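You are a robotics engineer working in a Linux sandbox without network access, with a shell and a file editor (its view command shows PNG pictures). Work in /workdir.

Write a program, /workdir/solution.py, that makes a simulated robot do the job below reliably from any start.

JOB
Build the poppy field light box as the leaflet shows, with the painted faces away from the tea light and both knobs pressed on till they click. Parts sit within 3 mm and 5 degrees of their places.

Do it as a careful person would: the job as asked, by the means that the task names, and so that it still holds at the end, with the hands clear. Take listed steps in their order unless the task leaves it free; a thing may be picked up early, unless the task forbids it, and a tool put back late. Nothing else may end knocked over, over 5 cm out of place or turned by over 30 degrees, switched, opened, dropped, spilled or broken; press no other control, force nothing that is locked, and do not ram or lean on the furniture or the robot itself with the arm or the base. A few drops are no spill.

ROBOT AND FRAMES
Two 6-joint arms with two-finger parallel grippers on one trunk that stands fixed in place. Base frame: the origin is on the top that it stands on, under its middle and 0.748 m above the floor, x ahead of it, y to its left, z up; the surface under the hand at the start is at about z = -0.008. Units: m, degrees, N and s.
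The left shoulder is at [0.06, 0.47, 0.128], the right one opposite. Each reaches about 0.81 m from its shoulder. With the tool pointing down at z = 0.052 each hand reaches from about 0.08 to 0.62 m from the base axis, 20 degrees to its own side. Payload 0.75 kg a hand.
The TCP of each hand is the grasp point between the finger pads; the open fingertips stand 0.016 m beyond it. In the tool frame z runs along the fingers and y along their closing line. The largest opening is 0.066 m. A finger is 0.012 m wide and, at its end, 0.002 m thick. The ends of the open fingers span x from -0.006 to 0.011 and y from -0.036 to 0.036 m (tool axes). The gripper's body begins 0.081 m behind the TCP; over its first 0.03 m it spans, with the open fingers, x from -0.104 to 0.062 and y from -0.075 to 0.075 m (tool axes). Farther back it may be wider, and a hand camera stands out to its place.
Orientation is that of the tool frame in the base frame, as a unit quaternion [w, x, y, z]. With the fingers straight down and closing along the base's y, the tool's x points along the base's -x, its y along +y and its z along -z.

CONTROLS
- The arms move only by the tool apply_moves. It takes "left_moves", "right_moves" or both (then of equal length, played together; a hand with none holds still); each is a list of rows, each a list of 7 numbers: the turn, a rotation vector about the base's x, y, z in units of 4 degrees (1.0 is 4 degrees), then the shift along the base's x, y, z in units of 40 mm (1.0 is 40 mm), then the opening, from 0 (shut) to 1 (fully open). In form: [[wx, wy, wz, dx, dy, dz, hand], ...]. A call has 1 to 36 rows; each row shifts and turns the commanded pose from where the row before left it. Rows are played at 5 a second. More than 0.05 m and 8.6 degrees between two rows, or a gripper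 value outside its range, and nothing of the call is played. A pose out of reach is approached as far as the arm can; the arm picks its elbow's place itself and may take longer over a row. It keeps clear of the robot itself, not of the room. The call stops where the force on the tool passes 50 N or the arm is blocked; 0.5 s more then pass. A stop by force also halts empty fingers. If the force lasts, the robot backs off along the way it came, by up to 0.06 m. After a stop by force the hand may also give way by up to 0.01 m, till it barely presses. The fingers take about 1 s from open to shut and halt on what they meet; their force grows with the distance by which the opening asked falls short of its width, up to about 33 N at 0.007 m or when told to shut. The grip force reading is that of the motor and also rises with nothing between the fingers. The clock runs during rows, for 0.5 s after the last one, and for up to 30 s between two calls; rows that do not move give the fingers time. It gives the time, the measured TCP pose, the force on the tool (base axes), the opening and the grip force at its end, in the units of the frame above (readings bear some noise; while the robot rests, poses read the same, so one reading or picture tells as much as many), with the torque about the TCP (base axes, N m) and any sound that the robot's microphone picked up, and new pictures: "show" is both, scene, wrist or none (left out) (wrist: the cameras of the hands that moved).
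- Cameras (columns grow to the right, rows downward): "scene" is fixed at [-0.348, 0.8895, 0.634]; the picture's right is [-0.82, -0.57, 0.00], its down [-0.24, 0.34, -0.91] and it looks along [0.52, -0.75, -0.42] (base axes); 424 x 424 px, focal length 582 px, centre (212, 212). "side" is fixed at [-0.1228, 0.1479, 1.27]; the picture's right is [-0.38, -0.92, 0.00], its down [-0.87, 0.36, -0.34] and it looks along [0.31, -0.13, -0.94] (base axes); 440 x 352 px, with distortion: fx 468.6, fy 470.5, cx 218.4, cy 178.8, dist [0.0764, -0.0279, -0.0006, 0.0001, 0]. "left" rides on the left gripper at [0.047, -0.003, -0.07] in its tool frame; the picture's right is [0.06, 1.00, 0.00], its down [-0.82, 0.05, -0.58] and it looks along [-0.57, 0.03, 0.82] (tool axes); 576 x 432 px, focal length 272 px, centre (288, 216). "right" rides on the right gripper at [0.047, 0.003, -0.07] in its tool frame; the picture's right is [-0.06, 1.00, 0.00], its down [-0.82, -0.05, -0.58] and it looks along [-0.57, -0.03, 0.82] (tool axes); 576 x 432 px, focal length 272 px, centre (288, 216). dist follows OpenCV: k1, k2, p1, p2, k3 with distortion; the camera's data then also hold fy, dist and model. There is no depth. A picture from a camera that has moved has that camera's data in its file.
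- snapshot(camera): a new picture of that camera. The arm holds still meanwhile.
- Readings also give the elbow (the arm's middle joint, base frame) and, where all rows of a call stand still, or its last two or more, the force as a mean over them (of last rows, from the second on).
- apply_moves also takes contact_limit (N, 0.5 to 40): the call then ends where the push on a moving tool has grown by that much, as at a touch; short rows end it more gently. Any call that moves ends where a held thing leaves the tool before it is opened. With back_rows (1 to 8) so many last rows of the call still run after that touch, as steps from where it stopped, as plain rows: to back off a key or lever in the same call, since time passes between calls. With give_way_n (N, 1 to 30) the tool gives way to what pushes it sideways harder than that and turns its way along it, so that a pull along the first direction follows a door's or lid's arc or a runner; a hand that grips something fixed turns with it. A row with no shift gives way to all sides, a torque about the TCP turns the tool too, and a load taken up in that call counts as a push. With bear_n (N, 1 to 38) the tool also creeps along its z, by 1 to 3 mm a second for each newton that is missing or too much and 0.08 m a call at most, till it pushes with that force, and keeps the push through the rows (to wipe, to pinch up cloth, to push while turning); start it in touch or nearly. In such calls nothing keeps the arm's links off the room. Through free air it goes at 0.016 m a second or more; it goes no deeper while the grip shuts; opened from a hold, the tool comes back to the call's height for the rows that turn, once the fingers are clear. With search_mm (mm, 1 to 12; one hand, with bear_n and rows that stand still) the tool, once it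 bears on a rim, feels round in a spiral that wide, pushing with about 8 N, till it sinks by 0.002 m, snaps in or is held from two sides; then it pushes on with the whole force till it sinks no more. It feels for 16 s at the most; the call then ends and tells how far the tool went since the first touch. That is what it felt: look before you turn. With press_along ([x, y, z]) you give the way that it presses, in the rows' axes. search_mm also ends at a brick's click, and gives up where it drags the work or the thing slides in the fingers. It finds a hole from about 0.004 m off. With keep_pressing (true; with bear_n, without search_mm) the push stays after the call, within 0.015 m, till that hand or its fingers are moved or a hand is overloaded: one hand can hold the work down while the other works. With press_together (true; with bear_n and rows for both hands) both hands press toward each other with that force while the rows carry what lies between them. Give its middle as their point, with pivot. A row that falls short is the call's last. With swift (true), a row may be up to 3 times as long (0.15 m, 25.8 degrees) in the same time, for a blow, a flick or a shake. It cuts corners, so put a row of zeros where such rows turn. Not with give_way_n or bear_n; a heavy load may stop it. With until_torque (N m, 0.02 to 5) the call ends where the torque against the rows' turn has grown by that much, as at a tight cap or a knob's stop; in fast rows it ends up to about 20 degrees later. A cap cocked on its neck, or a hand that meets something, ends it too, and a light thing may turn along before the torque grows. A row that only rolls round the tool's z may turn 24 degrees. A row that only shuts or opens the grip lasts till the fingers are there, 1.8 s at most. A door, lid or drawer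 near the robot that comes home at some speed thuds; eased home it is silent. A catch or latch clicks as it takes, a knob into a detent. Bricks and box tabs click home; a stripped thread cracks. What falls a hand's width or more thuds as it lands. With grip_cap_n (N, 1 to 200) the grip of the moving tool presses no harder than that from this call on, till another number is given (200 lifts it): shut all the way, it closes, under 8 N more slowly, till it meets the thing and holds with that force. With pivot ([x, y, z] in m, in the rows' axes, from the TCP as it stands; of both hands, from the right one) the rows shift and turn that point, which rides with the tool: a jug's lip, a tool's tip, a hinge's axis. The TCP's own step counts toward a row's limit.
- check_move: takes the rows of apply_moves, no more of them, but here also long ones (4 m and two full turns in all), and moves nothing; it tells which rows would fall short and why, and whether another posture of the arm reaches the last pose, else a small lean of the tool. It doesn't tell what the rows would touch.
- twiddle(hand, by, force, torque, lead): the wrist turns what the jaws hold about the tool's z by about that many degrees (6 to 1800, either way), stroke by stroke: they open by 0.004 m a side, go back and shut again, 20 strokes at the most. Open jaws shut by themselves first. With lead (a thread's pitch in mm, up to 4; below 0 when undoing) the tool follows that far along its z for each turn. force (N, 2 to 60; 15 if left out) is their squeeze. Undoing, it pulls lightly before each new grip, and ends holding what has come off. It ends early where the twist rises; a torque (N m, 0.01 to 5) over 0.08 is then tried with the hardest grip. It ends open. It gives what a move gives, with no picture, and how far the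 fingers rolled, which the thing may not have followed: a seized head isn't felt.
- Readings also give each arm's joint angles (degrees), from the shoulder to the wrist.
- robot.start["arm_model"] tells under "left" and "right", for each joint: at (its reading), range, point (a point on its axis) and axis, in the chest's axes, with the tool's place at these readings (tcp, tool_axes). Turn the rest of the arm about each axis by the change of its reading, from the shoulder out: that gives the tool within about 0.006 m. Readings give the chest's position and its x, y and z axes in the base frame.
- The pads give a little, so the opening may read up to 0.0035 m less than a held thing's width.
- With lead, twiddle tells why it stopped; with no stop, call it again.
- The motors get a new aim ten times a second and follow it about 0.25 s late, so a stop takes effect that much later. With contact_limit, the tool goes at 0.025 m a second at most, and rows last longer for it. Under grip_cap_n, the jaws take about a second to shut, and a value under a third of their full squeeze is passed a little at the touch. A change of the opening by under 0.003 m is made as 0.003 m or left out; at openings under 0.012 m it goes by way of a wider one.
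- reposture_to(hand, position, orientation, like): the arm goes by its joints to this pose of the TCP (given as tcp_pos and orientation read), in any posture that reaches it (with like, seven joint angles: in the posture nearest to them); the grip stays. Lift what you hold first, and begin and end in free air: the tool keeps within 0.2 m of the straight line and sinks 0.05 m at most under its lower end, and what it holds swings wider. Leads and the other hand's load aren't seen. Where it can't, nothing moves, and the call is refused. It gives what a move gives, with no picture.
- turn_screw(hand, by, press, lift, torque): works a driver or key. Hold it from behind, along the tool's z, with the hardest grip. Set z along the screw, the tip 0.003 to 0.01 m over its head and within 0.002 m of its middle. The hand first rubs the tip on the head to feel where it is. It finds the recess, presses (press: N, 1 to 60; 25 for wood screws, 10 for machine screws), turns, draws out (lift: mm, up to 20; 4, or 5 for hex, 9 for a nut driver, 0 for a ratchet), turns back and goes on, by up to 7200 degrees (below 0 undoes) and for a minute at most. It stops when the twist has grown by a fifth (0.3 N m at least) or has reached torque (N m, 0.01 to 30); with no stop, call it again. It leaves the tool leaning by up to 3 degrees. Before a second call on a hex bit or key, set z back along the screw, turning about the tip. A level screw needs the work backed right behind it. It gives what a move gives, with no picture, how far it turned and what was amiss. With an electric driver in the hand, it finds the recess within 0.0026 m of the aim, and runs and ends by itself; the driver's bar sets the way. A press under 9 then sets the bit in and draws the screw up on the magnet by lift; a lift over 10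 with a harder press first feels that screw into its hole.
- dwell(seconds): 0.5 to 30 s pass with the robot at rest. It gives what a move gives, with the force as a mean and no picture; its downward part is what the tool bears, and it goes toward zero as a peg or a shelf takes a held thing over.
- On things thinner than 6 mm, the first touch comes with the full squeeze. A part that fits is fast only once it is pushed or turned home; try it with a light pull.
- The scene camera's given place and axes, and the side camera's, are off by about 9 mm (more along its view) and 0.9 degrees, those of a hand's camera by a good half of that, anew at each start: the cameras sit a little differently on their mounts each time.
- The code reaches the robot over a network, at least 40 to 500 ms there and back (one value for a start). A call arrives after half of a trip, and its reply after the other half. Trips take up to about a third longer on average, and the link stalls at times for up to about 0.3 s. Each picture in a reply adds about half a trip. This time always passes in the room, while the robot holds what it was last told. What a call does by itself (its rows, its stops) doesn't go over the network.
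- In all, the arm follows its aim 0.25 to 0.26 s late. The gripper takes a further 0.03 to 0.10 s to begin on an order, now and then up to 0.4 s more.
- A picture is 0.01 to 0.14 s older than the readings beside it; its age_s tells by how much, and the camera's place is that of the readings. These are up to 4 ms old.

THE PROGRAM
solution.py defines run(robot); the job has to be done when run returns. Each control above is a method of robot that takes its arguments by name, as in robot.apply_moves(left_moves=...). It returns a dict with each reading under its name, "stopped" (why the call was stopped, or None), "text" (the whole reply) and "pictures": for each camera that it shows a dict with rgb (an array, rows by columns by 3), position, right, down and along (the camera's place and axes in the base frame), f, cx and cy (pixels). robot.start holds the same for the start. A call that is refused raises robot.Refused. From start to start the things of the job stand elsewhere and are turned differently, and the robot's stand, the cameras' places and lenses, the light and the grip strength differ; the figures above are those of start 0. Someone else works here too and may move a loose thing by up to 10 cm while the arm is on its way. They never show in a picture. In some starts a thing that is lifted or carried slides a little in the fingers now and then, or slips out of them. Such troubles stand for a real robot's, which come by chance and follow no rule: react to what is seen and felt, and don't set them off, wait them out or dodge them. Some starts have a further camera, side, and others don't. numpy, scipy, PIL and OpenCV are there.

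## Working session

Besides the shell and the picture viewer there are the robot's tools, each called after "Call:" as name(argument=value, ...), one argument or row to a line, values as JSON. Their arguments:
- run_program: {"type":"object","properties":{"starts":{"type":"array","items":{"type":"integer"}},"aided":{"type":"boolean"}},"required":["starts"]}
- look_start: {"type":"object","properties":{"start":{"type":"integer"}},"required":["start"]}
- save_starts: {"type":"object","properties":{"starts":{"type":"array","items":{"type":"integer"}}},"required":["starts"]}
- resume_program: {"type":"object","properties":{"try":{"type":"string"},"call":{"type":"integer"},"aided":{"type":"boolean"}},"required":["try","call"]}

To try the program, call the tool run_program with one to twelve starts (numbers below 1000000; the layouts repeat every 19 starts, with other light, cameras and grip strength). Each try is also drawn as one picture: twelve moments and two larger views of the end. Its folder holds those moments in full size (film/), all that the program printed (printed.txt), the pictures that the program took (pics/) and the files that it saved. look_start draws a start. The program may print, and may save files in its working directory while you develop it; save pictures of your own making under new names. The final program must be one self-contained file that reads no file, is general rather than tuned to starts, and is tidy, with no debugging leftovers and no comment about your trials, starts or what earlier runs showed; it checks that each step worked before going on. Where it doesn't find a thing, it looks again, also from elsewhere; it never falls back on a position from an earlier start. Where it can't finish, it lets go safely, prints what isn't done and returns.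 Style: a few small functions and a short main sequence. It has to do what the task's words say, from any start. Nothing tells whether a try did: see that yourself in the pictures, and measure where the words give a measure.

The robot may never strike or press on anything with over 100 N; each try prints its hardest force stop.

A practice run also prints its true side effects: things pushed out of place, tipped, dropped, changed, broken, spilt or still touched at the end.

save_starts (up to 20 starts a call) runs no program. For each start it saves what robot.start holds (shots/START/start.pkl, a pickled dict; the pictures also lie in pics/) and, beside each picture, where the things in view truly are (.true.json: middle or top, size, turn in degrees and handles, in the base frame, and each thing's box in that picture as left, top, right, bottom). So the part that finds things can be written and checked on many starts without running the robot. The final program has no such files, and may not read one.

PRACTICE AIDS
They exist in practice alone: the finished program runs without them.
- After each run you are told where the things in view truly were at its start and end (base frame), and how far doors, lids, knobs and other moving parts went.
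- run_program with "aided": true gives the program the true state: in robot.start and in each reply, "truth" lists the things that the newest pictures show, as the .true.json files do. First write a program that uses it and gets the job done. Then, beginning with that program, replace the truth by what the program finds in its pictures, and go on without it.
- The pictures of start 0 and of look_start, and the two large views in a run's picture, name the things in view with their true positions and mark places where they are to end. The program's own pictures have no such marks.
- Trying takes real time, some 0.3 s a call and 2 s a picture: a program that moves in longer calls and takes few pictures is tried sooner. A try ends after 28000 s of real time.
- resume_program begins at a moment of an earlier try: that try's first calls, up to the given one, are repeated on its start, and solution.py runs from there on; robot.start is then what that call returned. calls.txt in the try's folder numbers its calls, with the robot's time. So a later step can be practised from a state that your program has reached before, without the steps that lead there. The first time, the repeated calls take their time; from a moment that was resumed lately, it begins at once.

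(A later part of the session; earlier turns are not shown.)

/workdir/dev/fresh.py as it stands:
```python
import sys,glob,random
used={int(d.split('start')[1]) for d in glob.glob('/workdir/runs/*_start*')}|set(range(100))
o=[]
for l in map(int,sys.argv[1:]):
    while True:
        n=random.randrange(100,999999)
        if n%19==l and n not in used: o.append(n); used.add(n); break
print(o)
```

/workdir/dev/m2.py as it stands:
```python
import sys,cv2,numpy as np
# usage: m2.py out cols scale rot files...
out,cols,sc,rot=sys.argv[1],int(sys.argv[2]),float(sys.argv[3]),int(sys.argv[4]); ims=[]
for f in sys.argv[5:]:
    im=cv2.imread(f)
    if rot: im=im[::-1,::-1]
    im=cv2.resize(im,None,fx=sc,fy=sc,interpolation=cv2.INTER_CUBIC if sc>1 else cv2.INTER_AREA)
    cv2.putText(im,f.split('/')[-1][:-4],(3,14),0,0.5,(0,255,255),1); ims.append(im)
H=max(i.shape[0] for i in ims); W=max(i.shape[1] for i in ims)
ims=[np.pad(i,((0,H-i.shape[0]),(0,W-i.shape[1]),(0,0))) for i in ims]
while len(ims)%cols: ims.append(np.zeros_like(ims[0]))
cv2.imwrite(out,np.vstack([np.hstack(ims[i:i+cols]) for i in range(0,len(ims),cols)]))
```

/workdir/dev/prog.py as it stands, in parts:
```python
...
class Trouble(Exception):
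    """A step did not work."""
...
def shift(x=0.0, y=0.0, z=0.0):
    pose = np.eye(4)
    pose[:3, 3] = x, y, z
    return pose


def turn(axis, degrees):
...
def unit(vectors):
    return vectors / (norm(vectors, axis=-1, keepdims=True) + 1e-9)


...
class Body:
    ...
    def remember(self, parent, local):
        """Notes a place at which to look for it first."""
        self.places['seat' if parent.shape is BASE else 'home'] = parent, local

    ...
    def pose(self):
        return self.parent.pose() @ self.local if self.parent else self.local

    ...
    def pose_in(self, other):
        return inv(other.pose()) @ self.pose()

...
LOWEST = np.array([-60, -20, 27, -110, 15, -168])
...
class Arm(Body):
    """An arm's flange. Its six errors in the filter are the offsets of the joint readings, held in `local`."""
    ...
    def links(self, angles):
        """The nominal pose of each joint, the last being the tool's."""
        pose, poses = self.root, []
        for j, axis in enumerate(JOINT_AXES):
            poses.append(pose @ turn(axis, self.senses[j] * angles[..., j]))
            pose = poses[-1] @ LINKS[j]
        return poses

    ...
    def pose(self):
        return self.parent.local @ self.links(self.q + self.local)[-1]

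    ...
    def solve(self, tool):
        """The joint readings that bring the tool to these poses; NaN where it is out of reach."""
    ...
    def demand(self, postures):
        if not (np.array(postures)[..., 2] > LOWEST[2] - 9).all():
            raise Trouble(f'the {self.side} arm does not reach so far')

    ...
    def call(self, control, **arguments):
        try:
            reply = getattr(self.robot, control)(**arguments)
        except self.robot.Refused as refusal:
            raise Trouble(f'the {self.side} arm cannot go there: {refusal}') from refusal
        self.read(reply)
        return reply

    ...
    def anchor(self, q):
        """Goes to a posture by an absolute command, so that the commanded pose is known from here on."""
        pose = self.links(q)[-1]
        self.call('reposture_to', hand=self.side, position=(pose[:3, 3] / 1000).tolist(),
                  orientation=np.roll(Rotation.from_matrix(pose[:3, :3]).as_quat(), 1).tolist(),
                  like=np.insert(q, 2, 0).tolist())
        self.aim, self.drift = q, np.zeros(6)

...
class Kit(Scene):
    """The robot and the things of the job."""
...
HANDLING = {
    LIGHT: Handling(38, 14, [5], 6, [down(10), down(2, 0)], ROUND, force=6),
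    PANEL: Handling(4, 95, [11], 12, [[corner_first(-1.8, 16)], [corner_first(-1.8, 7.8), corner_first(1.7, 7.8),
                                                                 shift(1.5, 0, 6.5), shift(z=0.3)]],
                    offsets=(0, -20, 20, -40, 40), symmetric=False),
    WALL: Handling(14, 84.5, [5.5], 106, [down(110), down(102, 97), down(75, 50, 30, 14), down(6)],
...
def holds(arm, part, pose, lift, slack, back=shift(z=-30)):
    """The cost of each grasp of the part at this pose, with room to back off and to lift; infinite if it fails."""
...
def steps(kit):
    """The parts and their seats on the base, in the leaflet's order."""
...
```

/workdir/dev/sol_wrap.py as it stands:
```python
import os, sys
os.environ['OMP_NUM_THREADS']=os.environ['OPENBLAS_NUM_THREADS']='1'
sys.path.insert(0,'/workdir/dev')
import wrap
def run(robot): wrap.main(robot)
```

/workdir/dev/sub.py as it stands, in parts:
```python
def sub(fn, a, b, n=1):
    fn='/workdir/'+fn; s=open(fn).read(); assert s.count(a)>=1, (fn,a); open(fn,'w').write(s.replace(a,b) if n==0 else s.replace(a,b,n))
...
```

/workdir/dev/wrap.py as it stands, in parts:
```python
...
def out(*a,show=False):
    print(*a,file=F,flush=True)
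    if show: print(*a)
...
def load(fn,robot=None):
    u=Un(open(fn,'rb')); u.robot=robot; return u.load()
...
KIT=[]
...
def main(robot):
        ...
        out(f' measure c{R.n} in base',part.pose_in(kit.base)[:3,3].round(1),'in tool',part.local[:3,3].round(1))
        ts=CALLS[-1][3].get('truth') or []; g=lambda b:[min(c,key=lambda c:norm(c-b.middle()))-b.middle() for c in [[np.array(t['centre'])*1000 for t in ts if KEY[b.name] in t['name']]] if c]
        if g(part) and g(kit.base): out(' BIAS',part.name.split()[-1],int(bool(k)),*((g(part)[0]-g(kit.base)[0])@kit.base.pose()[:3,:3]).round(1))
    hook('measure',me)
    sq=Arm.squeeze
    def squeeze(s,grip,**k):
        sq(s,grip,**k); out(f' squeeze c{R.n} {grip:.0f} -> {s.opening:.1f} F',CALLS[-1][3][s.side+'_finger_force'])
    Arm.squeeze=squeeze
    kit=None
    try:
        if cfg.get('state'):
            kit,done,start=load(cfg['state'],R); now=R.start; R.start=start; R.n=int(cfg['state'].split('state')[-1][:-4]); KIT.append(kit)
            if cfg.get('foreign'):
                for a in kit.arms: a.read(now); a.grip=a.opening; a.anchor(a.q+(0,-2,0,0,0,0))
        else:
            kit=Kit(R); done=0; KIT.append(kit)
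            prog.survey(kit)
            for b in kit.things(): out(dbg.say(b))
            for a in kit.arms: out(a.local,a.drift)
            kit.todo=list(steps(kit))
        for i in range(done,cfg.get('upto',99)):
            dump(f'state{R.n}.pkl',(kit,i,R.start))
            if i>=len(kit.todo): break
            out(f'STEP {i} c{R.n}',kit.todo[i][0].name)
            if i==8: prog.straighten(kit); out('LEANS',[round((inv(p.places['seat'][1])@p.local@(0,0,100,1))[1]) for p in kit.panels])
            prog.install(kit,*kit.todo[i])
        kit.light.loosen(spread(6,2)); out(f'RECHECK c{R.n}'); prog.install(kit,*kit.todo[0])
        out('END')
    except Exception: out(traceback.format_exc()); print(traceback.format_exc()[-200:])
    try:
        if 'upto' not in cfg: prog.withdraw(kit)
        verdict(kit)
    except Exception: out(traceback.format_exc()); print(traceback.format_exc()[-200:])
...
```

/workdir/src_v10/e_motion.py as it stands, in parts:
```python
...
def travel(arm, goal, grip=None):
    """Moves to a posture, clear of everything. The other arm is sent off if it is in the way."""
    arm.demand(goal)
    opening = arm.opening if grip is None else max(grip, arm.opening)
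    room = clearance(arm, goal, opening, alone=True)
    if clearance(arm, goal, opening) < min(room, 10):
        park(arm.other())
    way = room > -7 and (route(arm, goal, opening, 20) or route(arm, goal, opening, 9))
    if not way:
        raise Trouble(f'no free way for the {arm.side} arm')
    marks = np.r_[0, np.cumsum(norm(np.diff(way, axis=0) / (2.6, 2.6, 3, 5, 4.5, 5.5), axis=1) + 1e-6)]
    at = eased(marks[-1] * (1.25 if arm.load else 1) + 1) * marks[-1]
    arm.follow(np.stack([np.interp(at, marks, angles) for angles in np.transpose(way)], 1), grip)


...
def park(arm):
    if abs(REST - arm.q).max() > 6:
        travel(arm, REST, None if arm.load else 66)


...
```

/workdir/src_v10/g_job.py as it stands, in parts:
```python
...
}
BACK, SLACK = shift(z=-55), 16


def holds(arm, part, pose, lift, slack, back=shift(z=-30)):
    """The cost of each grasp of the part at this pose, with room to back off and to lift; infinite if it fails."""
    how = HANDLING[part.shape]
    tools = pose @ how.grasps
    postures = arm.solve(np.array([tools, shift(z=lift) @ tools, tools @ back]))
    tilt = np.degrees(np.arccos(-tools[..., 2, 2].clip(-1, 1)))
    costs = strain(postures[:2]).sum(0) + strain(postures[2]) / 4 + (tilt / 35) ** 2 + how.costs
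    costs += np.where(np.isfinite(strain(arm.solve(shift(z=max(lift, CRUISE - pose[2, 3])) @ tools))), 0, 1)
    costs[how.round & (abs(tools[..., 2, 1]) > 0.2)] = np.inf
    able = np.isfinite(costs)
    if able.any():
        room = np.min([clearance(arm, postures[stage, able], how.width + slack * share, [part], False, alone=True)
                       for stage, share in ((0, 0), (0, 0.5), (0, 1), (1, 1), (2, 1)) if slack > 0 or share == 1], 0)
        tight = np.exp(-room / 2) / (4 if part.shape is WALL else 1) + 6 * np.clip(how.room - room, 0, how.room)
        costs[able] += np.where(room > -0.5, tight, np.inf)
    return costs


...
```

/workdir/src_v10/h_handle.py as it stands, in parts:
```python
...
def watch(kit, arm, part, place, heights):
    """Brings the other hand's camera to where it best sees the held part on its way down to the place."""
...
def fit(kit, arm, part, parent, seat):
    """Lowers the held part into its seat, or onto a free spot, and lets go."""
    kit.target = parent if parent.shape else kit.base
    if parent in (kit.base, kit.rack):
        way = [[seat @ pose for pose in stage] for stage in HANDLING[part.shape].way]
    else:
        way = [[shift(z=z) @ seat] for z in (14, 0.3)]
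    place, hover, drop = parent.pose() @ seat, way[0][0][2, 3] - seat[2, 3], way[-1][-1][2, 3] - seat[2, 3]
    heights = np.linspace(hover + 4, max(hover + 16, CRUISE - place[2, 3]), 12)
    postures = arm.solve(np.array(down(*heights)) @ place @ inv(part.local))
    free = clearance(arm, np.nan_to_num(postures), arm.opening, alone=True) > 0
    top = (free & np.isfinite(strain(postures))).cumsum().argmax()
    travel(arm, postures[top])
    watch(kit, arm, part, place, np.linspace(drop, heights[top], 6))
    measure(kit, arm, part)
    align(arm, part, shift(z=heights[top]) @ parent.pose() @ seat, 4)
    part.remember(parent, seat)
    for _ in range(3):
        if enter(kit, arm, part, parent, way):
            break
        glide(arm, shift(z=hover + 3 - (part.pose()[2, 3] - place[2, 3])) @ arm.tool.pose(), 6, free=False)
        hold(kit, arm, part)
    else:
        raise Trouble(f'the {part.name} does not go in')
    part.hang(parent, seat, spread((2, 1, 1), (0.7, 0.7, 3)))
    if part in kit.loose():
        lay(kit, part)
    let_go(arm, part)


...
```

View /tmp/a.png

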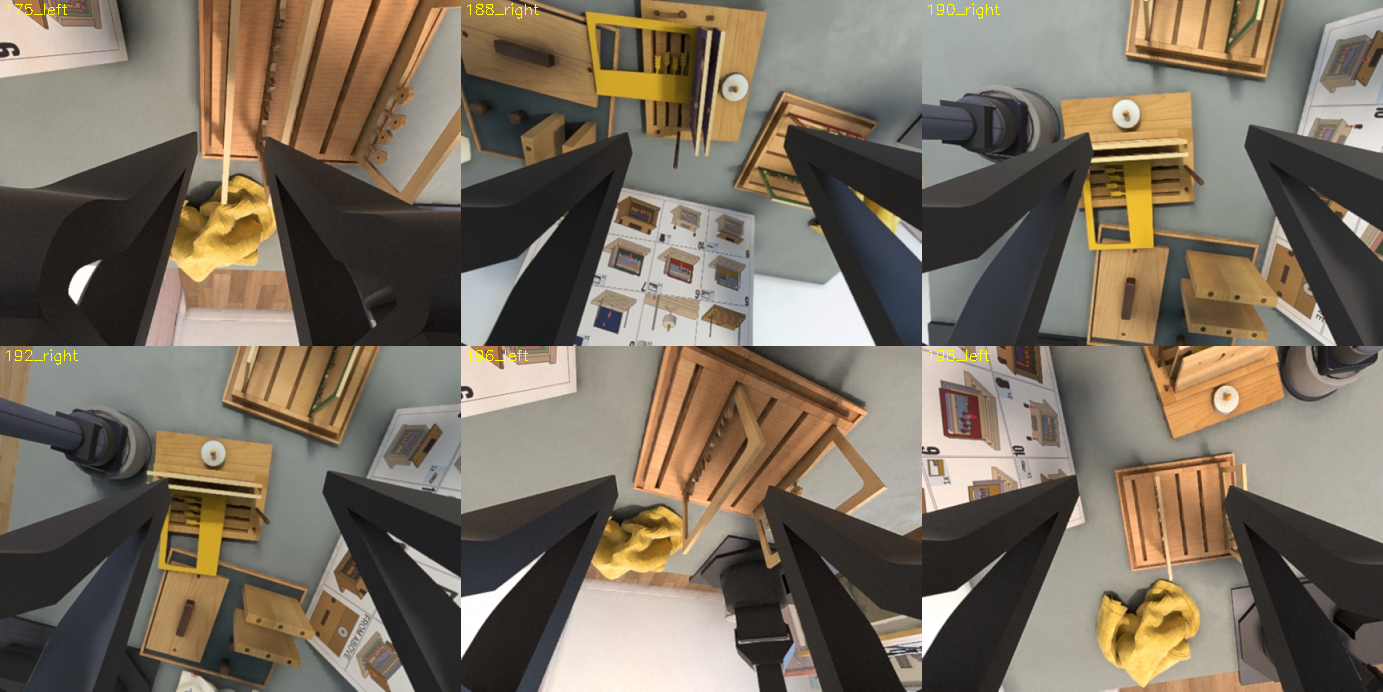

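View /tmp/b.png

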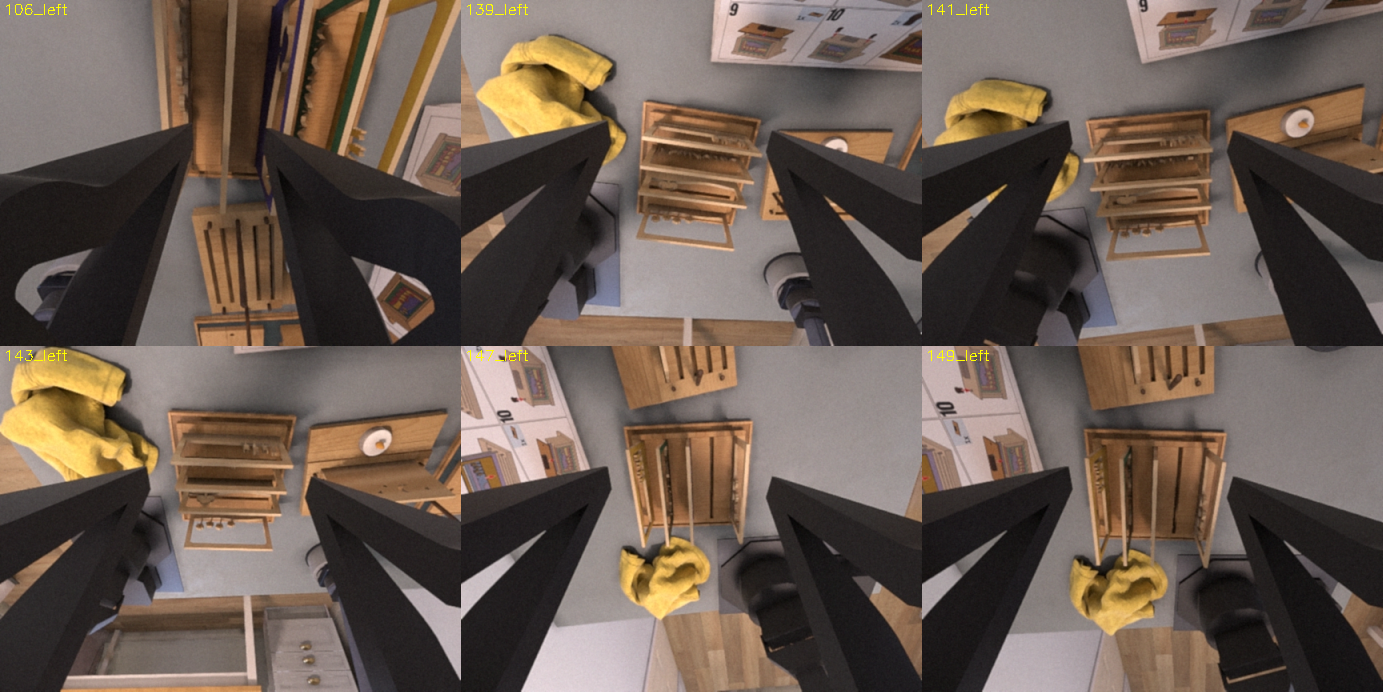

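```bash
cd /workdir && cp dev/sol_wrap.py solution.py
```

```text
(no output)
```

Call:
run_program(
  starts=[392027,192441,226828],
  aided=true,
)

```text
start 392027: the program ran to its end; ended at 1335 s after 450 calls; force stops 0; side effects: none; picture: runs/044_start392027/film.png
truly, at the start (base frame, m): grooved base middle [0.262, 0.016, 0.055], turned -85.0 degrees; green grass panel middle [0.294, 0.231, 0.048], turned -85.0 degrees; red poppy panel middle [0.186, 0.221, 0.048], turned -85.0 degrees; yellow wheat panel middle [0.33, 0.234, 0.048], turned -85.0 degrees; purple hill panel middle [0.258, 0.227, 0.048], turned -85.0 degrees; blue sky panel middle [0.222, 0.224, 0.048], turned -85.0 degrees; side wall middle [0.358, -0.13, 0.042], turned -88.0 degrees; side wall middle [0.36, -0.182, 0.042], turned -88.0 degrees; case roof middle [0.225, -0.217, 0.01], turned -88.0 degrees; electric tea light middle [0.389, -0.266, 0.016], turned -88.0 degrees; dark wooden knob middle [0.353, -0.217, 0.007], turned 97.0 degrees; dark wooden knob middle [0.33, -0.295, 0.01], turned -88.0 degrees; case parts board middle [0.293, -0.215, 0.0], turned -88.0 degrees; light box leaflet middle [0.532, 0.031, 0.124], turned -89.0 degrees; cut-out board middle [0.258, 0.227, 0.001], turned -85.0 degrees; napkin middle [0.397, -0.422, 0.019], its own corners [[0.41, -0.343, -0.006], [0.497, -0.468, -0.001], [0.366, -0.526, -0.008], [0.265, -0.382, -0.008]], 31% lying open
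truly, at the end (base frame, m): grooved base middle [0.262, 0.015, 0.055], turned -85.0 degrees; green grass panel middle [0.198, 0.01, 0.05], turned -85.0 degrees; red poppy panel middle [0.217, 0.012, 0.05], turned -85.0 degrees; yellow wheat panel middle [0.237, 0.014, 0.05], turned -85.0 degrees; purple hill panel middle [0.257, 0.014, 0.05], turned -85.0 degrees; side wall middle [0.23, 0.093, 0.056], turned -84.0 degrees; side wall middle [0.244, -0.066, 0.056], turned 95.0 degrees; case roof middle [0.237, 0.013, 0.113], turned -85.0 degrees; electric tea light middle [0.316, 0.021, 0.018], turned -139.0 degrees; dark wooden knob middle [0.245, -0.066, 0.12], turned -70.0 degrees; dark wooden knob middle [0.23, 0.093, 0.12], turned -153.0 degrees; napkin middle [0.397, -0.422, 0.019], its own corners [[0.41, -0.343, -0.006], [0.497, -0.468, -0.001], [0.366, -0.526, -0.008], [0.265, -0.382, -0.008]], 31% lying open; yellow t-shirt middle [0.343, 0.463, 0.014], its own corners (two of the hem, then the upper outer ends) [[0.317, 0.414, -0.007], [0.285, 0.474, -0.007], [0.312, 0.51, -0.007], [0.414, 0.387, -0.007]], the middle of its top edge [0.334, 0.491, 0.022], 29% lying open; case parts board middle [0.293, -0.215, 0.0], turned -88.0 degrees; cut-out board middle [0.258, 0.227, 0.001], turned -85.0 degrees; light box leaflet middle [0.532, 0.031, 0.124], turned -89.0 degrees
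RESULT te2.1 bl0.7 pu0.6 ye1.2 re0.9 gr1.0 si0.6 si0.9 ro0.2 kn0.5 kn1.3  clicks 2
calls 450 pics 118 sim 1334 real 1273 cpu 80

start 192441: the program ran to its end; ended at 1154 s after 460 calls; force stops 0; side effects: none; picture: runs/044_start192441/film.png
truly, at the start (base frame, m): grooved base middle [0.226, 0.017, 0.06], turned -83.0 degrees; green grass panel middle [0.249, 0.233, 0.053], turned -92.0 degrees; red poppy panel middle [0.141, 0.237, 0.053], turned -92.0 degrees; yellow wheat panel middle [0.285, 0.232, 0.053], turned -92.0 degrees; purple hill panel middle [0.213, 0.235, 0.053], turned -92.0 degrees; blue sky panel middle [0.177, 0.236, 0.053], turned -92.0 degrees; side wall middle [0.328, -0.14, 0.047], turned -86.0 degrees; side wall middle [0.332, -0.192, 0.047], turned -86.0 degrees; case roof middle [0.198, -0.232, 0.015], turned -86.0 degrees; electric tea light middle [0.364, -0.275, 0.021], turned -86.0 degrees; dark wooden knob middle [0.309, -0.283, 0.012], turned -109.0 degrees; dark wooden knob middle [0.29, -0.321, 0.012], turned 27.0 degrees; light box leaflet middle [0.492, 0.028, 0.129], turned -86.0 degrees; case parts board middle [0.266, -0.227, 0.005], turned -86.0 degrees; cut-out board middle [0.213, 0.235, 0.006], turned -92.0 degrees; napkin middle [0.378, -0.43, 0.024], its own corners [[0.388, -0.35, -0.001], [0.48, -0.472, 0.004], [0.352, -0.535, -0.003], [0.244, -0.395, -0.003]], 31% lying open
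truly, at the end (base frame, m): grooved base middle [0.16, 0.004, 0.06], turned -84.0 degrees; green grass panel middle [0.095, -0.002, 0.055], turned -84.0 degrees; red poppy panel middle [0.115, 0.0, 0.055], turned -84.0 degrees; yellow wheat panel middle [0.135, 0.002, 0.055], turned -84.0 degrees; purple hill panel middle [0.155, 0.003, 0.055], turned -84.0 degrees; blue sky panel middle [0.175, 0.005, 0.055], turned -84.0 degrees; side wall middle [0.127, 0.08, 0.061], turned -84.0 degrees; side wall middle [0.144, -0.079, 0.061], turned -84.0 degrees; case roof middle [0.135, 0.001, 0.118], turned -84.0 degrees; electric tea light middle [0.215, 0.01, 0.023], turned -29.0 degrees; dark wooden knob middle [0.127, 0.081, 0.125], turned -14.0 degrees; dark wooden knob middle [0.143, -0.078, 0.125], turned 16.0 degrees; napkin middle [0.378, -0.43, 0.024], its own corners [[0.388, -0.35, -0.001], [0.48, -0.472, 0.004], [0.352, -0.535, -0.003], [0.244, -0.395, -0.003]], 31% lying open; yellow t-shirt middle [0.288, 0.452, 0.019], its own corners (two of the hem, then the upper outer ends) [[0.264, 0.402, -0.002], [0.23, 0.46, -0.002], [0.256, 0.497, -0.002], [0.362, 0.379, -0.002]], the middle of its top edge [0.278, 0.48, 0.027], 29% lying open; case parts board middle [0.266, -0.227, 0.005], turned -86.0 degrees; cut-out board middle [0.213, 0.235, 0.006], turned -92.0 degrees
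RESULT te2.1 bl0.6 pu0.5 ye0.6 re0.7 gr0.9 si1.0 si1.0 ro0.4 kn0.2 kn0.5  clicks 2
calls 460 pics 123 sim 1153 real 1139 cpu 91

start 226828: the program ran to its end; ended at 1277 s after 464 calls; force stops 0; side effects: none; picture: runs/044_start226828/film.png
truly, at the start (base frame, m): grooved base middle [0.164, -0.016, 0.057], turned 11.0 degrees; green grass panel middle [0.28, 0.205, 0.05], turned -91.0 degrees; red poppy panel middle [0.172, 0.207, 0.05], turned -91.0 degrees; yellow wheat panel middle [0.316, 0.204, 0.05], turned -91.0 degrees; purple hill panel middle [0.244, 0.205, 0.05], turned -91.0 degrees; blue sky panel middle [0.208, 0.206, 0.05], turned -91.0 degrees; side wall middle [0.326, -0.172, 0.044], turned -91.0 degrees; side wall middle [0.325, -0.224, 0.044], turned -91.0 degrees; case roof middle [0.189, -0.252, 0.013], turned -91.0 degrees; electric tea light middle [0.36, -0.268, 0.019], turned -98.0 degrees; dark wooden knob middle [0.29, -0.281, 0.013], turned -91.0 degrees; dark wooden knob middle [0.29, -0.335, 0.013], turned -91.0 degrees; light box leaflet middle [0.504, -0.019, 0.127], turned -91.0 degrees; cut-out board middle [0.244, 0.205, 0.003], turned -91.0 degrees; case parts board middle [0.257, -0.253, 0.002], turned -91.0 degrees; napkin middle [0.351, -0.465, 0.022], its own corners [[0.367, -0.386, -0.004], [0.448, -0.516, 0.001], [0.315, -0.567, -0.006], [0.22, -0.419, -0.005]], 31% lying open
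truly, at the end (base frame, m): grooved base middle [0.164, -0.015, 0.057], turned 11.0 degrees; green grass panel middle [0.177, -0.079, 0.052], turned 11.0 degrees; red poppy panel middle [0.172, -0.06, 0.052], turned 11.0 degrees; blue sky panel middle [0.161, -0.001, 0.052], turned 11.0 degrees; side wall middle [0.248, -0.025, 0.058], turned 11.0 degrees; side wall middle [0.091, -0.055, 0.058], turned -169.0 degrees; case roof middle [0.169, -0.039, 0.115], turned 11.0 degrees; electric tea light middle [0.154, 0.038, 0.021], turned -84.0 degrees; dark wooden knob middle [0.09, -0.055, 0.122], turned 137.0 degrees; dark wooden knob middle [0.248, -0.025, 0.122], turned 39.0 degrees; yellow t-shirt middle [0.338, 0.421, 0.016], its own corners (two of the hem, then the upper outer ends) [[0.31, 0.374, -0.004], [0.28, 0.435, -0.004], [0.31, 0.47, -0.005], [0.405, 0.342, -0.005]], the middle of its top edge [0.331, 0.451, 0.024], 29% lying open; napkin middle [0.351, -0.465, 0.022], its own corners [[0.367, -0.386, -0.004], [0.448, -0.516, 0.001], [0.315, -0.567, -0.006], [0.22, -0.419, -0.005]], 31% lying open; case parts board middle [0.257, -0.253, 0.002], turned -91.0 degrees; cut-out board middle [0.244, 0.205, 0.003], turned -91.0 degrees; light box leaflet middle [0.504, -0.019, 0.127], turned -91.0 degrees
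RESULT te0.7 bl0.7 pu0.1 ye1.3 re1.0 gr0.6 si1.0 si0.8 ro0.6 kn1.0 kn0.3  clicks 2
calls 464 pics 121 sim 1276 real 1253 cpu 103
```

```bash
cd /workdir && P=runs/043_start392027/pics; ls $P | grep png | sed 's/.png//; s/_left/l/; s/_right/r/' | tr '\n' ' '; echo; grep -c snapshot runs/043_start392027/calls.txt; paste <(grep snapshot runs/043_start392027/calls.txt | cut -d' ' -f1,2) <(ls $P | grep png | grep -v ^000) | sed -n 78,112p | tr '\n\t' '; '
```

```text
000l 000r 000_scene 000_side 009r 012r 014r 018r 022r 027r 032r 037l 042l 046l 051l 055r 059r 063r 066r 070l 074r 086l 088l 089r 093l 099l 100r 106l 118r 121r 122l 139r 140l 151r 152l 161r 165l 166r 171l 182r 185r 186l 193r 197l 198r 203l 214r 216r 217l 226r 230l 231r 236l 246r 248r 249l 266r 267l 275r 279l 280r 284l 294r 296r 297l 304r 308l 309r 314r 322l 325l 326r 329l 337l 349r 351r 352l 356r 362r 364r 368l 369r 373r 382l 384l 385r 389l 395l 397l 401l 402r 405l 408l 417r 420l 430l 436r 446l 451r 453r 456r 458r 461r 463r 466r 468r 470r 472r 475r 477r 481l 483l 485l 488l 490l 492l 494l 496l 498l 500l 502l 505l 507l 509l 511l 513l 515l 517l 519l 521l 525r 527r 529r 531r 533r 536r 541l 544l 546l 548l 550l 552l 554l 556l 559l 563r 566r 568r 570r 572r 575l 579l 581l 584l 587l 589l 591l 593l 595l 597l 601l 603l 605l 607l 610l 612l 614l 617r 619r 622r 624r 627r 629r 633l 635l 637l 639l 643l 646l 648l 652r 654r 656r 659r 662r 664r 668l 670l 672l 674l 677l 679l 681l 683l 686l 689r 691r 693r 695r 697r 699r 702r 704r 706r 709r 712r 714r 717r 
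204
320 930.8 369_right.png;324 950.1 373_right.png;332 974.4 382_left.png;334 977.3 384_left.png;335 977.9 385_right.png;339 984.2 389_left.png;345 994.2 395_left.png;347 996.9 397_left.png;351 1003.8 401_left.png;352 1004.5 402_right.png;355 1018.2 405_left.png;357 1026.0 408_left.png;366 1052.1 417_right.png;369 1065.8 420_left.png;378 1089.0 430_left.png;384 1112.9 436_right.png;393 1146.1 446_left.png;398 1161.5 451_right.png;400 1167.3 453_right.png;403 1179.9 456_right.png;405 1191.9 458_right.png;407 1205.9 461_right.png;409 1215.3 463_right.png;412 1231.3 466_right.png;414 1243.2 468_right.png;416 1252.4 470_right.png;418 1264.1 472_right.png;420 1275.9 475_right.png;422 1289.0 477_right.png;426 1312.8 481_left.png;428 1326.5 483_left.png;430 1338.3 485_left.png;432 1344.8 488_left.png;434 1354.9 490_left.png;436 1363.7 492_left.png;
```

```bash
cd /workdir && P=runs/043_start392027/pics; python dev/m2.py /tmp/a.png 4 0.62 0 $P/401_left.png $P/405_left.png $P/408_left.png $P/417_right.png $P/420_left.png $P/430_left.png $P/436_right.png $P/446_left.png $P/451_right.png $P/453_right.png $P/458_right.png $P/717_right.png;  sed -n 352,398p runs/043_start392027/calls.txt | sed 's/ s apply_moves//' | tr '\n' ';'
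```

```text
352 1004.5 s snapshot;353 1011.1;354 1017.8;355 1018.2 s snapshot;356 1025.5;357 1026.0 s snapshot;358 1028.6;359 1030.6;360 1032.7;361 1034.4;362 1036.8;363 1038.8;364 1045.0;365 1051.6;366 1052.1 s snapshot;367 1058.9;368 1065.1;369 1065.8 s snapshot;370 1068.5;371 1070.6;372 1072.7;373 1074.8;374 1076.7;375 1079.1;376 1081.1;377 1088.5;378 1089.0 s snapshot;379 1091.1;380 1099.4;381 1102.9;382 1111.2;383 1112.5;384 1112.9 s snapshot;385 1115.0;386 1117.0;387 1119.0;388 1121.2;389 1125.0;390 1133.4;391 1138.1;392 1145.5;393 1146.1 s snapshot;394 1148.6;395 1150.2;396 1156.8;397 1161.1;398 1161.5 s snapshot;
```

View /tmp/a.png

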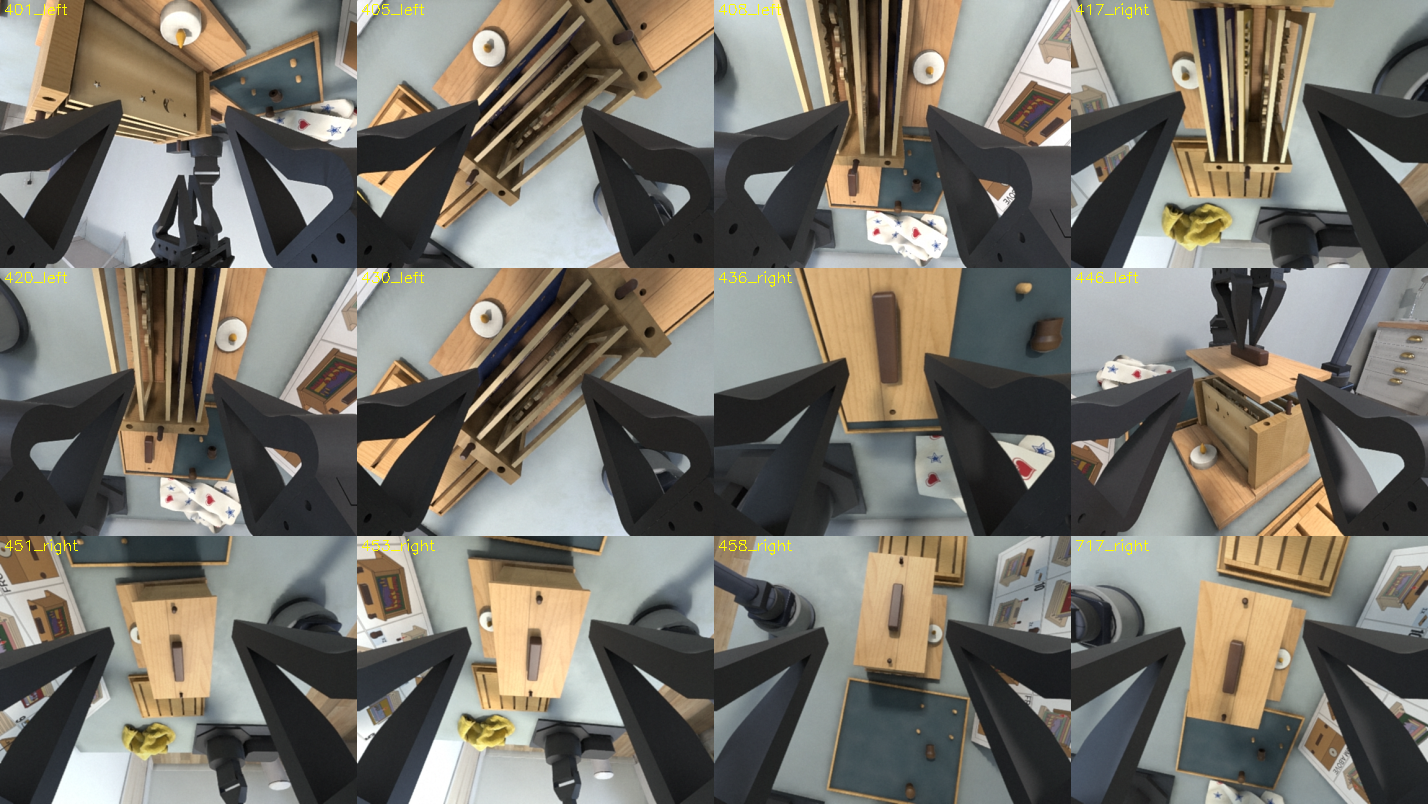

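```bash
cd /workdir/dev && grep -h "TROUBLE\|MOVED\|  !\|STEP\|LEANS" ../runs/044_start192441/dev.txt | cut -c1-170 | head -30; ls ../runs/044_start192441/state*; cat > lean.py <<'E'
import sys,wrap,types,glob
from prog import *
R=wrap.Log(types.SimpleNamespace(start=None,Refused=None))
for f in sorted(glob.glob(f'/workdir/runs/{sys.argv[1]}/state*.pkl')):
    kit,i,start=wrap.load(f,R)
    if i!=2: continue
    R.start=start
    blue=kit.panels[0]; seat=kit.todo[1][1]
    for lean in (0,2,3,3.5,4,4.5,5):
        blue.local=seat@shift(y=-0.4)@turn(X,lean)
        part,s=kit.todo[2]; how=HANDLING[part.shape]
        e=holds(kit.left,part,shift(z=how.drop+3)@kit.base.pose()@s,how.entry-how.drop+8,6)
        print(lean,(inv(seat)@blue.local@(0,0,100,1))[1].round(1),e.min().round(2))
E
OMP_NUM_THREADS=1 python lean.py 044_start192441; OMP_NUM_THREADS=1 python lean.py 044_start392027; python - <<'E'
import json
print(json.load(open('/workdir/runs/043_start392027/pics/717_right.json')))
E
```

```text
  MOVED c8 grooved base [-67. -12.   0.] at [159.   5.  60.] yaw -84.0 tilt 0
STEP 0 c50 tea light
  MOVED c79 electric tea l [-150.  286.    2.] at [214.  11.  23.] yaw -29.0 tilt 0
STEP 1 c80 blue panel
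  MOVED c106 blue sky panel [  -2. -230.    2.] at [175.   6.  55.] yaw -84.0 tilt 0
STEP 2 c107 purple panel
  MOVED c129 blue sky panel [-4.  0.  0.] at [171.   6.  55.] yaw -84.0 tilt 4
  MOVED c133 purple hill pa [ -58. -231.    2.] at [155.   4.  55.] yaw -84.0 tilt 0
  MOVED c133 blue sky panel [3. 0. 0.] at [174.   6.  55.] yaw -84.0 tilt 0
STEP 3 c134 yellow panel
  MOVED c158 yellow wheat p [-150. -230.    2.] at [135.   2.  55.] yaw -85.0 tilt 0
STEP 4 c159 red panel
  MOVED c188 red poppy pane [ -27. -236.    2.] at [114.   1.  55.] yaw -84.0 tilt 1
STEP 5 c189 green panel
  MOVED c221 green grass pa [-153. -234.    2.] at [96. -1. 55.] yaw -84.0 tilt 1
  MOVED c222 green grass pa [-2.  0.  0.] at [94. -1. 55.] yaw -84.0 tilt 1
STEP 6 c222 side wall
  MOVED c245 side wall [-51. 166.  -6.] at [277.  26.  41.] yaw 0.0 tilt 0
  MOVED c275 grooved base [ 1. -4.  0.] at [160.   1.  60.] yaw -84.0 tilt 0
  MOVED c275 green grass pa [ 1. -4.  0.] at [95. -5. 55.] yaw -84.0 tilt 0
  MOVED c275 red poppy pane [ 1. -4.  0.] at [115.  -3.  55.] yaw -84.0 tilt 0
  MOVED c275 yellow wheat p [ 0. -4.  0.] at [135.  -2.  55.] yaw -84.0 tilt 0
  MOVED c275 purple hill pa [ 0. -4.  0.] at [155.   0.  55.] yaw -84.0 tilt 0
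  MOVED c275 blue sky panel [ 1. -4.  0.] at [175.   2.  55.] yaw -84.0 tilt 0
  MOVED c275 side wall [-150.   52.   20.] at [127.  78.  61.] yaw -84.0 tilt 0
  MOVED c275 electric tea l [ 0. -4.  0.] at [214.   7.  23.] yaw -29.0 tilt 0
STEP 7 c276 side wall
  MOVED c305 grooved base [0. 3. 0.] at [160.   4.  60.] yaw -84.0 tilt 0
  MOVED c305 green grass pa [0. 3. 0.] at [95. -2. 55.] yaw -84.0 tilt 0
  MOVED c305 red poppy pane [0. 3. 0.] at [115.   0.  55.] yaw -84.0 tilt 0
../runs/044_start192441/state107.pkl
../runs/044_start192441/state134.pkl
../runs/044_start192441/state159.pkl
../runs/044_start192441/state189.pkl
../runs/044_start192441/state222.pkl
../runs/044_start192441/state276.pkl
../runs/044_start192441/state306.pkl
../runs/044_start192441/state340.pkl
../runs/044_start192441/state385.pkl
../runs/044_start192441/state455.pkl
../runs/044_start192441/state50.pkl
../runs/044_start192441/state80.pkl
0 -0.4 0.06
2 -3.9 0.33
3 -5.6 0.81
3.5 -6.5 1.26
4 -7.4 inf
4.5 -8.2 inf
5 -9.1 inf
0 -0.4 0.06
2 -3.9 0.33
3 -5.6 0.81
3.5 -6.5 1.26
4 -7.4 inf
4.5 -8.2 inf
5 -9.1 inf
{'position': [0.2284, 0.0978, 0.3164], 'right': [0.9616, 0.2721, 0.0346], 'down': [0.2464, -0.9126, 0.3263], 'along': [0.1204, -0.3053, -0.9446], 'f': 272.0, 'cx': 288.0, 'cy': 216.0, 'age_s': 0.041}
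```

```bash
cd /workdir/dev && cat > elb.py <<'E'
import sys,wrap,types,glob,json
from prog import *
R=wrap.Log(types.SimpleNamespace(start=None,Refused=None))
kit,i,start=wrap.load(sorted(glob.glob('/workdir/runs/044_start392027/state*.pkl'))[0],R)
R.start=start
kit=Kit(R); out=[]
for run in sys.argv[1:]:
  es=[]
  for f in sorted(glob.glob(f'{run}/pics/*.json')):
    if not f.endswith(('left.json','right.json')): continue
    p=json.load(open(f)); arm=kit.left if 'left' in f else kit.right
    m=np.eye(4); m[:3,:3]=Rotation.from_matrix(np.array([p[k] for k in('right','down','along')]).T).as_matrix(); m[:3,3]=np.array(p['position'])*1000
    q=arm.solve(m@inv(arm.camera.local)); es.append((round(float(np.nan_to_num(q[2]))),f.split('/')[-1][:5]))
  print(run.split('/')[-1],sorted(es)[:5])
E
OMP_NUM_THREADS=1 python elb.py ../runs/043_*
```

```text
043_start12409 [(26, '279_l'), (27, '294_l'), (28, '254_l'), (31, '271_l'), (33, '402_l')]
043_start133922 [(38, '249_l'), (42, '236_l'), (45, '000_l'), (46, '429_r'), (47, '143_l')]
043_start192441 [(44, '101_r'), (47, '011_r'), (50, '134_l'), (52, '120_l'), (59, '083_r')]
043_start226828 [(40, '050_l'), (48, '080_l'), (48, '083_l'), (48, '090_l'), (48, '096_l')]
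043_start236250 [(40, '000_l'), (45, '210_r'), (45, '212_r'), (45, '220_r'), (45, '226_r')]
043_start334392 [(37, '491_l'), (37, '492_l'), (39, '011_r'), (40, '400_r'), (45, '095_r')]
043_start392027 [(26, '717_r'), (31, '629_r'), (34, '463_r'), (36, '536_r'), (38, '456_r')]
043_start42259 [(35, '446_l'), (40, '424_r'), (42, '000_l'), (48, '378_r'), (50, '348_r')]
043_start508369 [(39, '049_l'), (42, '368_l'), (44, '271_l'), (45, '077_l'), (45, '080_l')]
043_start532710 [(42, '220_l'), (43, '254_l'), (48, '210_l'), (48, '388_r'), (49, '241_l')]
043_start557727 [(37, '019_r'), (39, '502_l'), (39, '503_l'), (40, '413_r'), (42, '473_l')]
043_start824323 [(38, '029_r'), (39, '048_l'), (39, '135_l'), (40, '435_r'), (41, '119_l')]
```

```bash
cd /workdir && python - <<'E'
import glob,re,numpy as np
rows=[]
for f in glob.glob('runs/04[24]_*/dev.txt')+glob.glob('runs/03[02]_*/dev.txt'):
    for l in open(f):
        m=re.match(r'\s+travel c(\d+) (\w+) \[(.*)\] err \[(.*)\]',l)
        if m: rows.append([int(m[1]),*map(float,m[3].split()),*map(float,m[4].split())])
r=np.array(rows)
for a in range(0,500,100):
    s=r[(r[:,0]>=a)&(r[:,0]<a+100)]; t=s[s[:,3]-s[:,9]<48]
    print(a,len(s),np.sqrt((s[:,7:]**2).mean(0)).round(2),'| stretched',len(t),np.sqrt((t[:,9]**2).mean()).round(2),t[:,9].min())
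print(r[np.argsort(r[:,3])[:12]][:,[0,3,9]])
E
grep -h "TROUBLE" runs/04[24]_*/dev.txt runs/03[02]_*/dev.txt | sed 's/TROUBLE [0-9]*//' | cut -c1-110 | sort | uniq -c | sort -rn; grep -h "^   !" runs/04[24]_*/dev.txt runs/03[02]_*/dev.txt | sed 's/! [0-9]*//; s/[0-9.]\+/N/g' | cut -c1-200 | sort | uniq -c | sort -rn | head -20
```

```text
0 1089 [0.14 0.2  0.34 0.2  0.24 0.24] | stretched 86 0.79 -2.3
100 507 [0.16 0.3  0.51 0.26 0.34 0.31] | stretched 116 0.92 -4.6
200 464 [0.18 0.32 0.53 0.26 0.38 0.32] | stretched 51 1.14 -2.9
300 533 [0.19 0.28 0.44 0.29 0.37 0.33] | stretched 23 0.68 -1.8
400 314 [0.19 0.29 0.46 0.3  0.45 0.34] | stretched 7 0.93 -1.9
[[ 1.49e+02  2.30e+01 -4.60e+00]
 [ 7.90e+01  2.50e+01 -1.80e+00]
 [ 1.82e+02  2.60e+01 -1.60e+00]
 [ 2.06e+02  2.60e+01 -1.00e+00]
 [ 2.07e+02  2.60e+01 -2.80e+00]
 [ 2.00e+02  2.60e+01 -1.90e+00]
 [ 2.07e+02  2.60e+01 -1.70e+00]
 [ 2.42e+02  2.70e+01 -1.20e+00]
 [ 5.90e+01  2.70e+01 -1.00e-01]
 [ 1.96e+02  2.70e+01 -1.80e+00]
 [ 8.50e+01  2.70e+01 -6.00e-01]
 [ 6.00e+01  2.70e+01 -2.20e+00]]
     15    the left arm does not reach so far
      3    no free way for the right arm
      2    the tea light has moved
      2    the right arm stopped: stopped in row 6 (right hand): the held thing left the tool; the commanded pose is n
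      1    the tea light does not go in
      1    the right arm stopped: out of reach
      1    the knob was missed
      1    the green panel does not go in
      1    the blue panel is not fitted (the left arm does not reach so far), nor are the parts after it
      1    no free way for the left arm
     72     ['heard: snap']
      2     ['stopped in row N (right hand): the held thing left the tool; the commanded pose is now the measured one']
      1     ['right hand out of reach, approached as far as the arm can: row N (row N: the arm would meet the other arm; short by N m and N degrees)']
      1     ['heard: pop']
```

```bash
cd /workdir/dev && python - <<'E'
from sub import *
sub('src/h_handle.py',"""    travel(arm, postures[top])
    watch(""","""    part.remember(parent, seat)
    travel(arm, postures[top])
    watch(""")
sub('src/h_handle.py',"""@ seat, 4)
    part.remember(parent, seat)
""","""@ seat, 4)
""")
sub('src/g_job.py',"""        costs[able] += np.where(room > -0.5, tight, np.inf)
""","""        costs[able] += tight + np.select([room > -0.5, room > -3], [0, BRUSHING], np.inf)
""")
sub('src/g_job.py',"""BACK, SLACK = shift(z=-55), 16
""","""BACK, SLACK = shift(z=-55), 16
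BRUSHING = 60  # the cost of a grasp that brushes a neighbour: a last resort
""")
sub('src/e_motion.py',"""    arm.demand(goal)
""","""    arm.demand(goal)
    if arm.q[2] < LOWEST[2] - 7:  # a straight elbow is bent first
        arm.anchor(arm.q + (0, -12, 20, 0, -8, 0))
""")
sub('dev/wrap.py',"""    kit=None
    try:
""","""    if cfg.get('slip'):
        rng=np.random.default_rng(int(abs(robot.start['left_tcp_pos'][0])*1e4)+cfg.get('seed',0)); due={}; snd=Arm.send
        def send(s,aims,grip,**k):
            p=s.load
            if p and grip==0 and len(aims)>3 and p.name.split()[-1] in cfg['slip']:
                if p not in due: due[p]=rng.integers(2,8) if rng.random()<cfg['slip'][p.name.split()[-1]] else -1
                due[p]-=1
                if due[p]==0:
                    snd(s,aims[:rng.integers(1,len(aims))],grip,**k); out(f'SLIP c{R.n}',p.name,'in base',p.pose_in(KIT[0].base)[:3,3].round())
                    snd(s,[s.aim]*3,s.opening+7); snd(s,[s.aim]*3,0); raise Trouble('injected slip')
            snd(s,aims,grip,**k)
        Arm.send=send
    kit=None
    try:
""")
sub('dev/wrap.py',"""            kit.todo=list(steps(kit))
""","""            kit.todo=list(steps(kit))
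            if cfg.get('stretch'):
                a=kit.right; travel(a,np.array([70,35,40,0,100,0.]))
                d=unit(a.links(a.q)[4][:3,3]-a.root[:3,3]); a.call('apply_moves',right_moves=[[0,0,0,*(d/4).tolist(),1.]]*6); a.aim=a.q; a.drift=np.zeros(6)
                out('STRETCH',a.q.round(1)); park(a); out('STRETCH',a.q.round(1))
""")
E
bash build.sh; cd /workdir; bash dev/build.sh; cd dev; OMP_NUM_THREADS=1 python lean.py 044_start192441; echo '{"slip":{"light":1,"roof":1,"knob":1},"stretch":1}' > cfg.json; cd ..; python dev/fresh.py 12 13 14 15 16 17
```

```text
0 -0.4 0.06
2 -3.9 0.33
3 -5.6 0.81
3.5 -6.5 1.26
4 -7.4 61.33
4.5 -8.2 61.31
5 -9.1 61.29
[465417, 170956, 451758, 871678, 149299, 34483]
```

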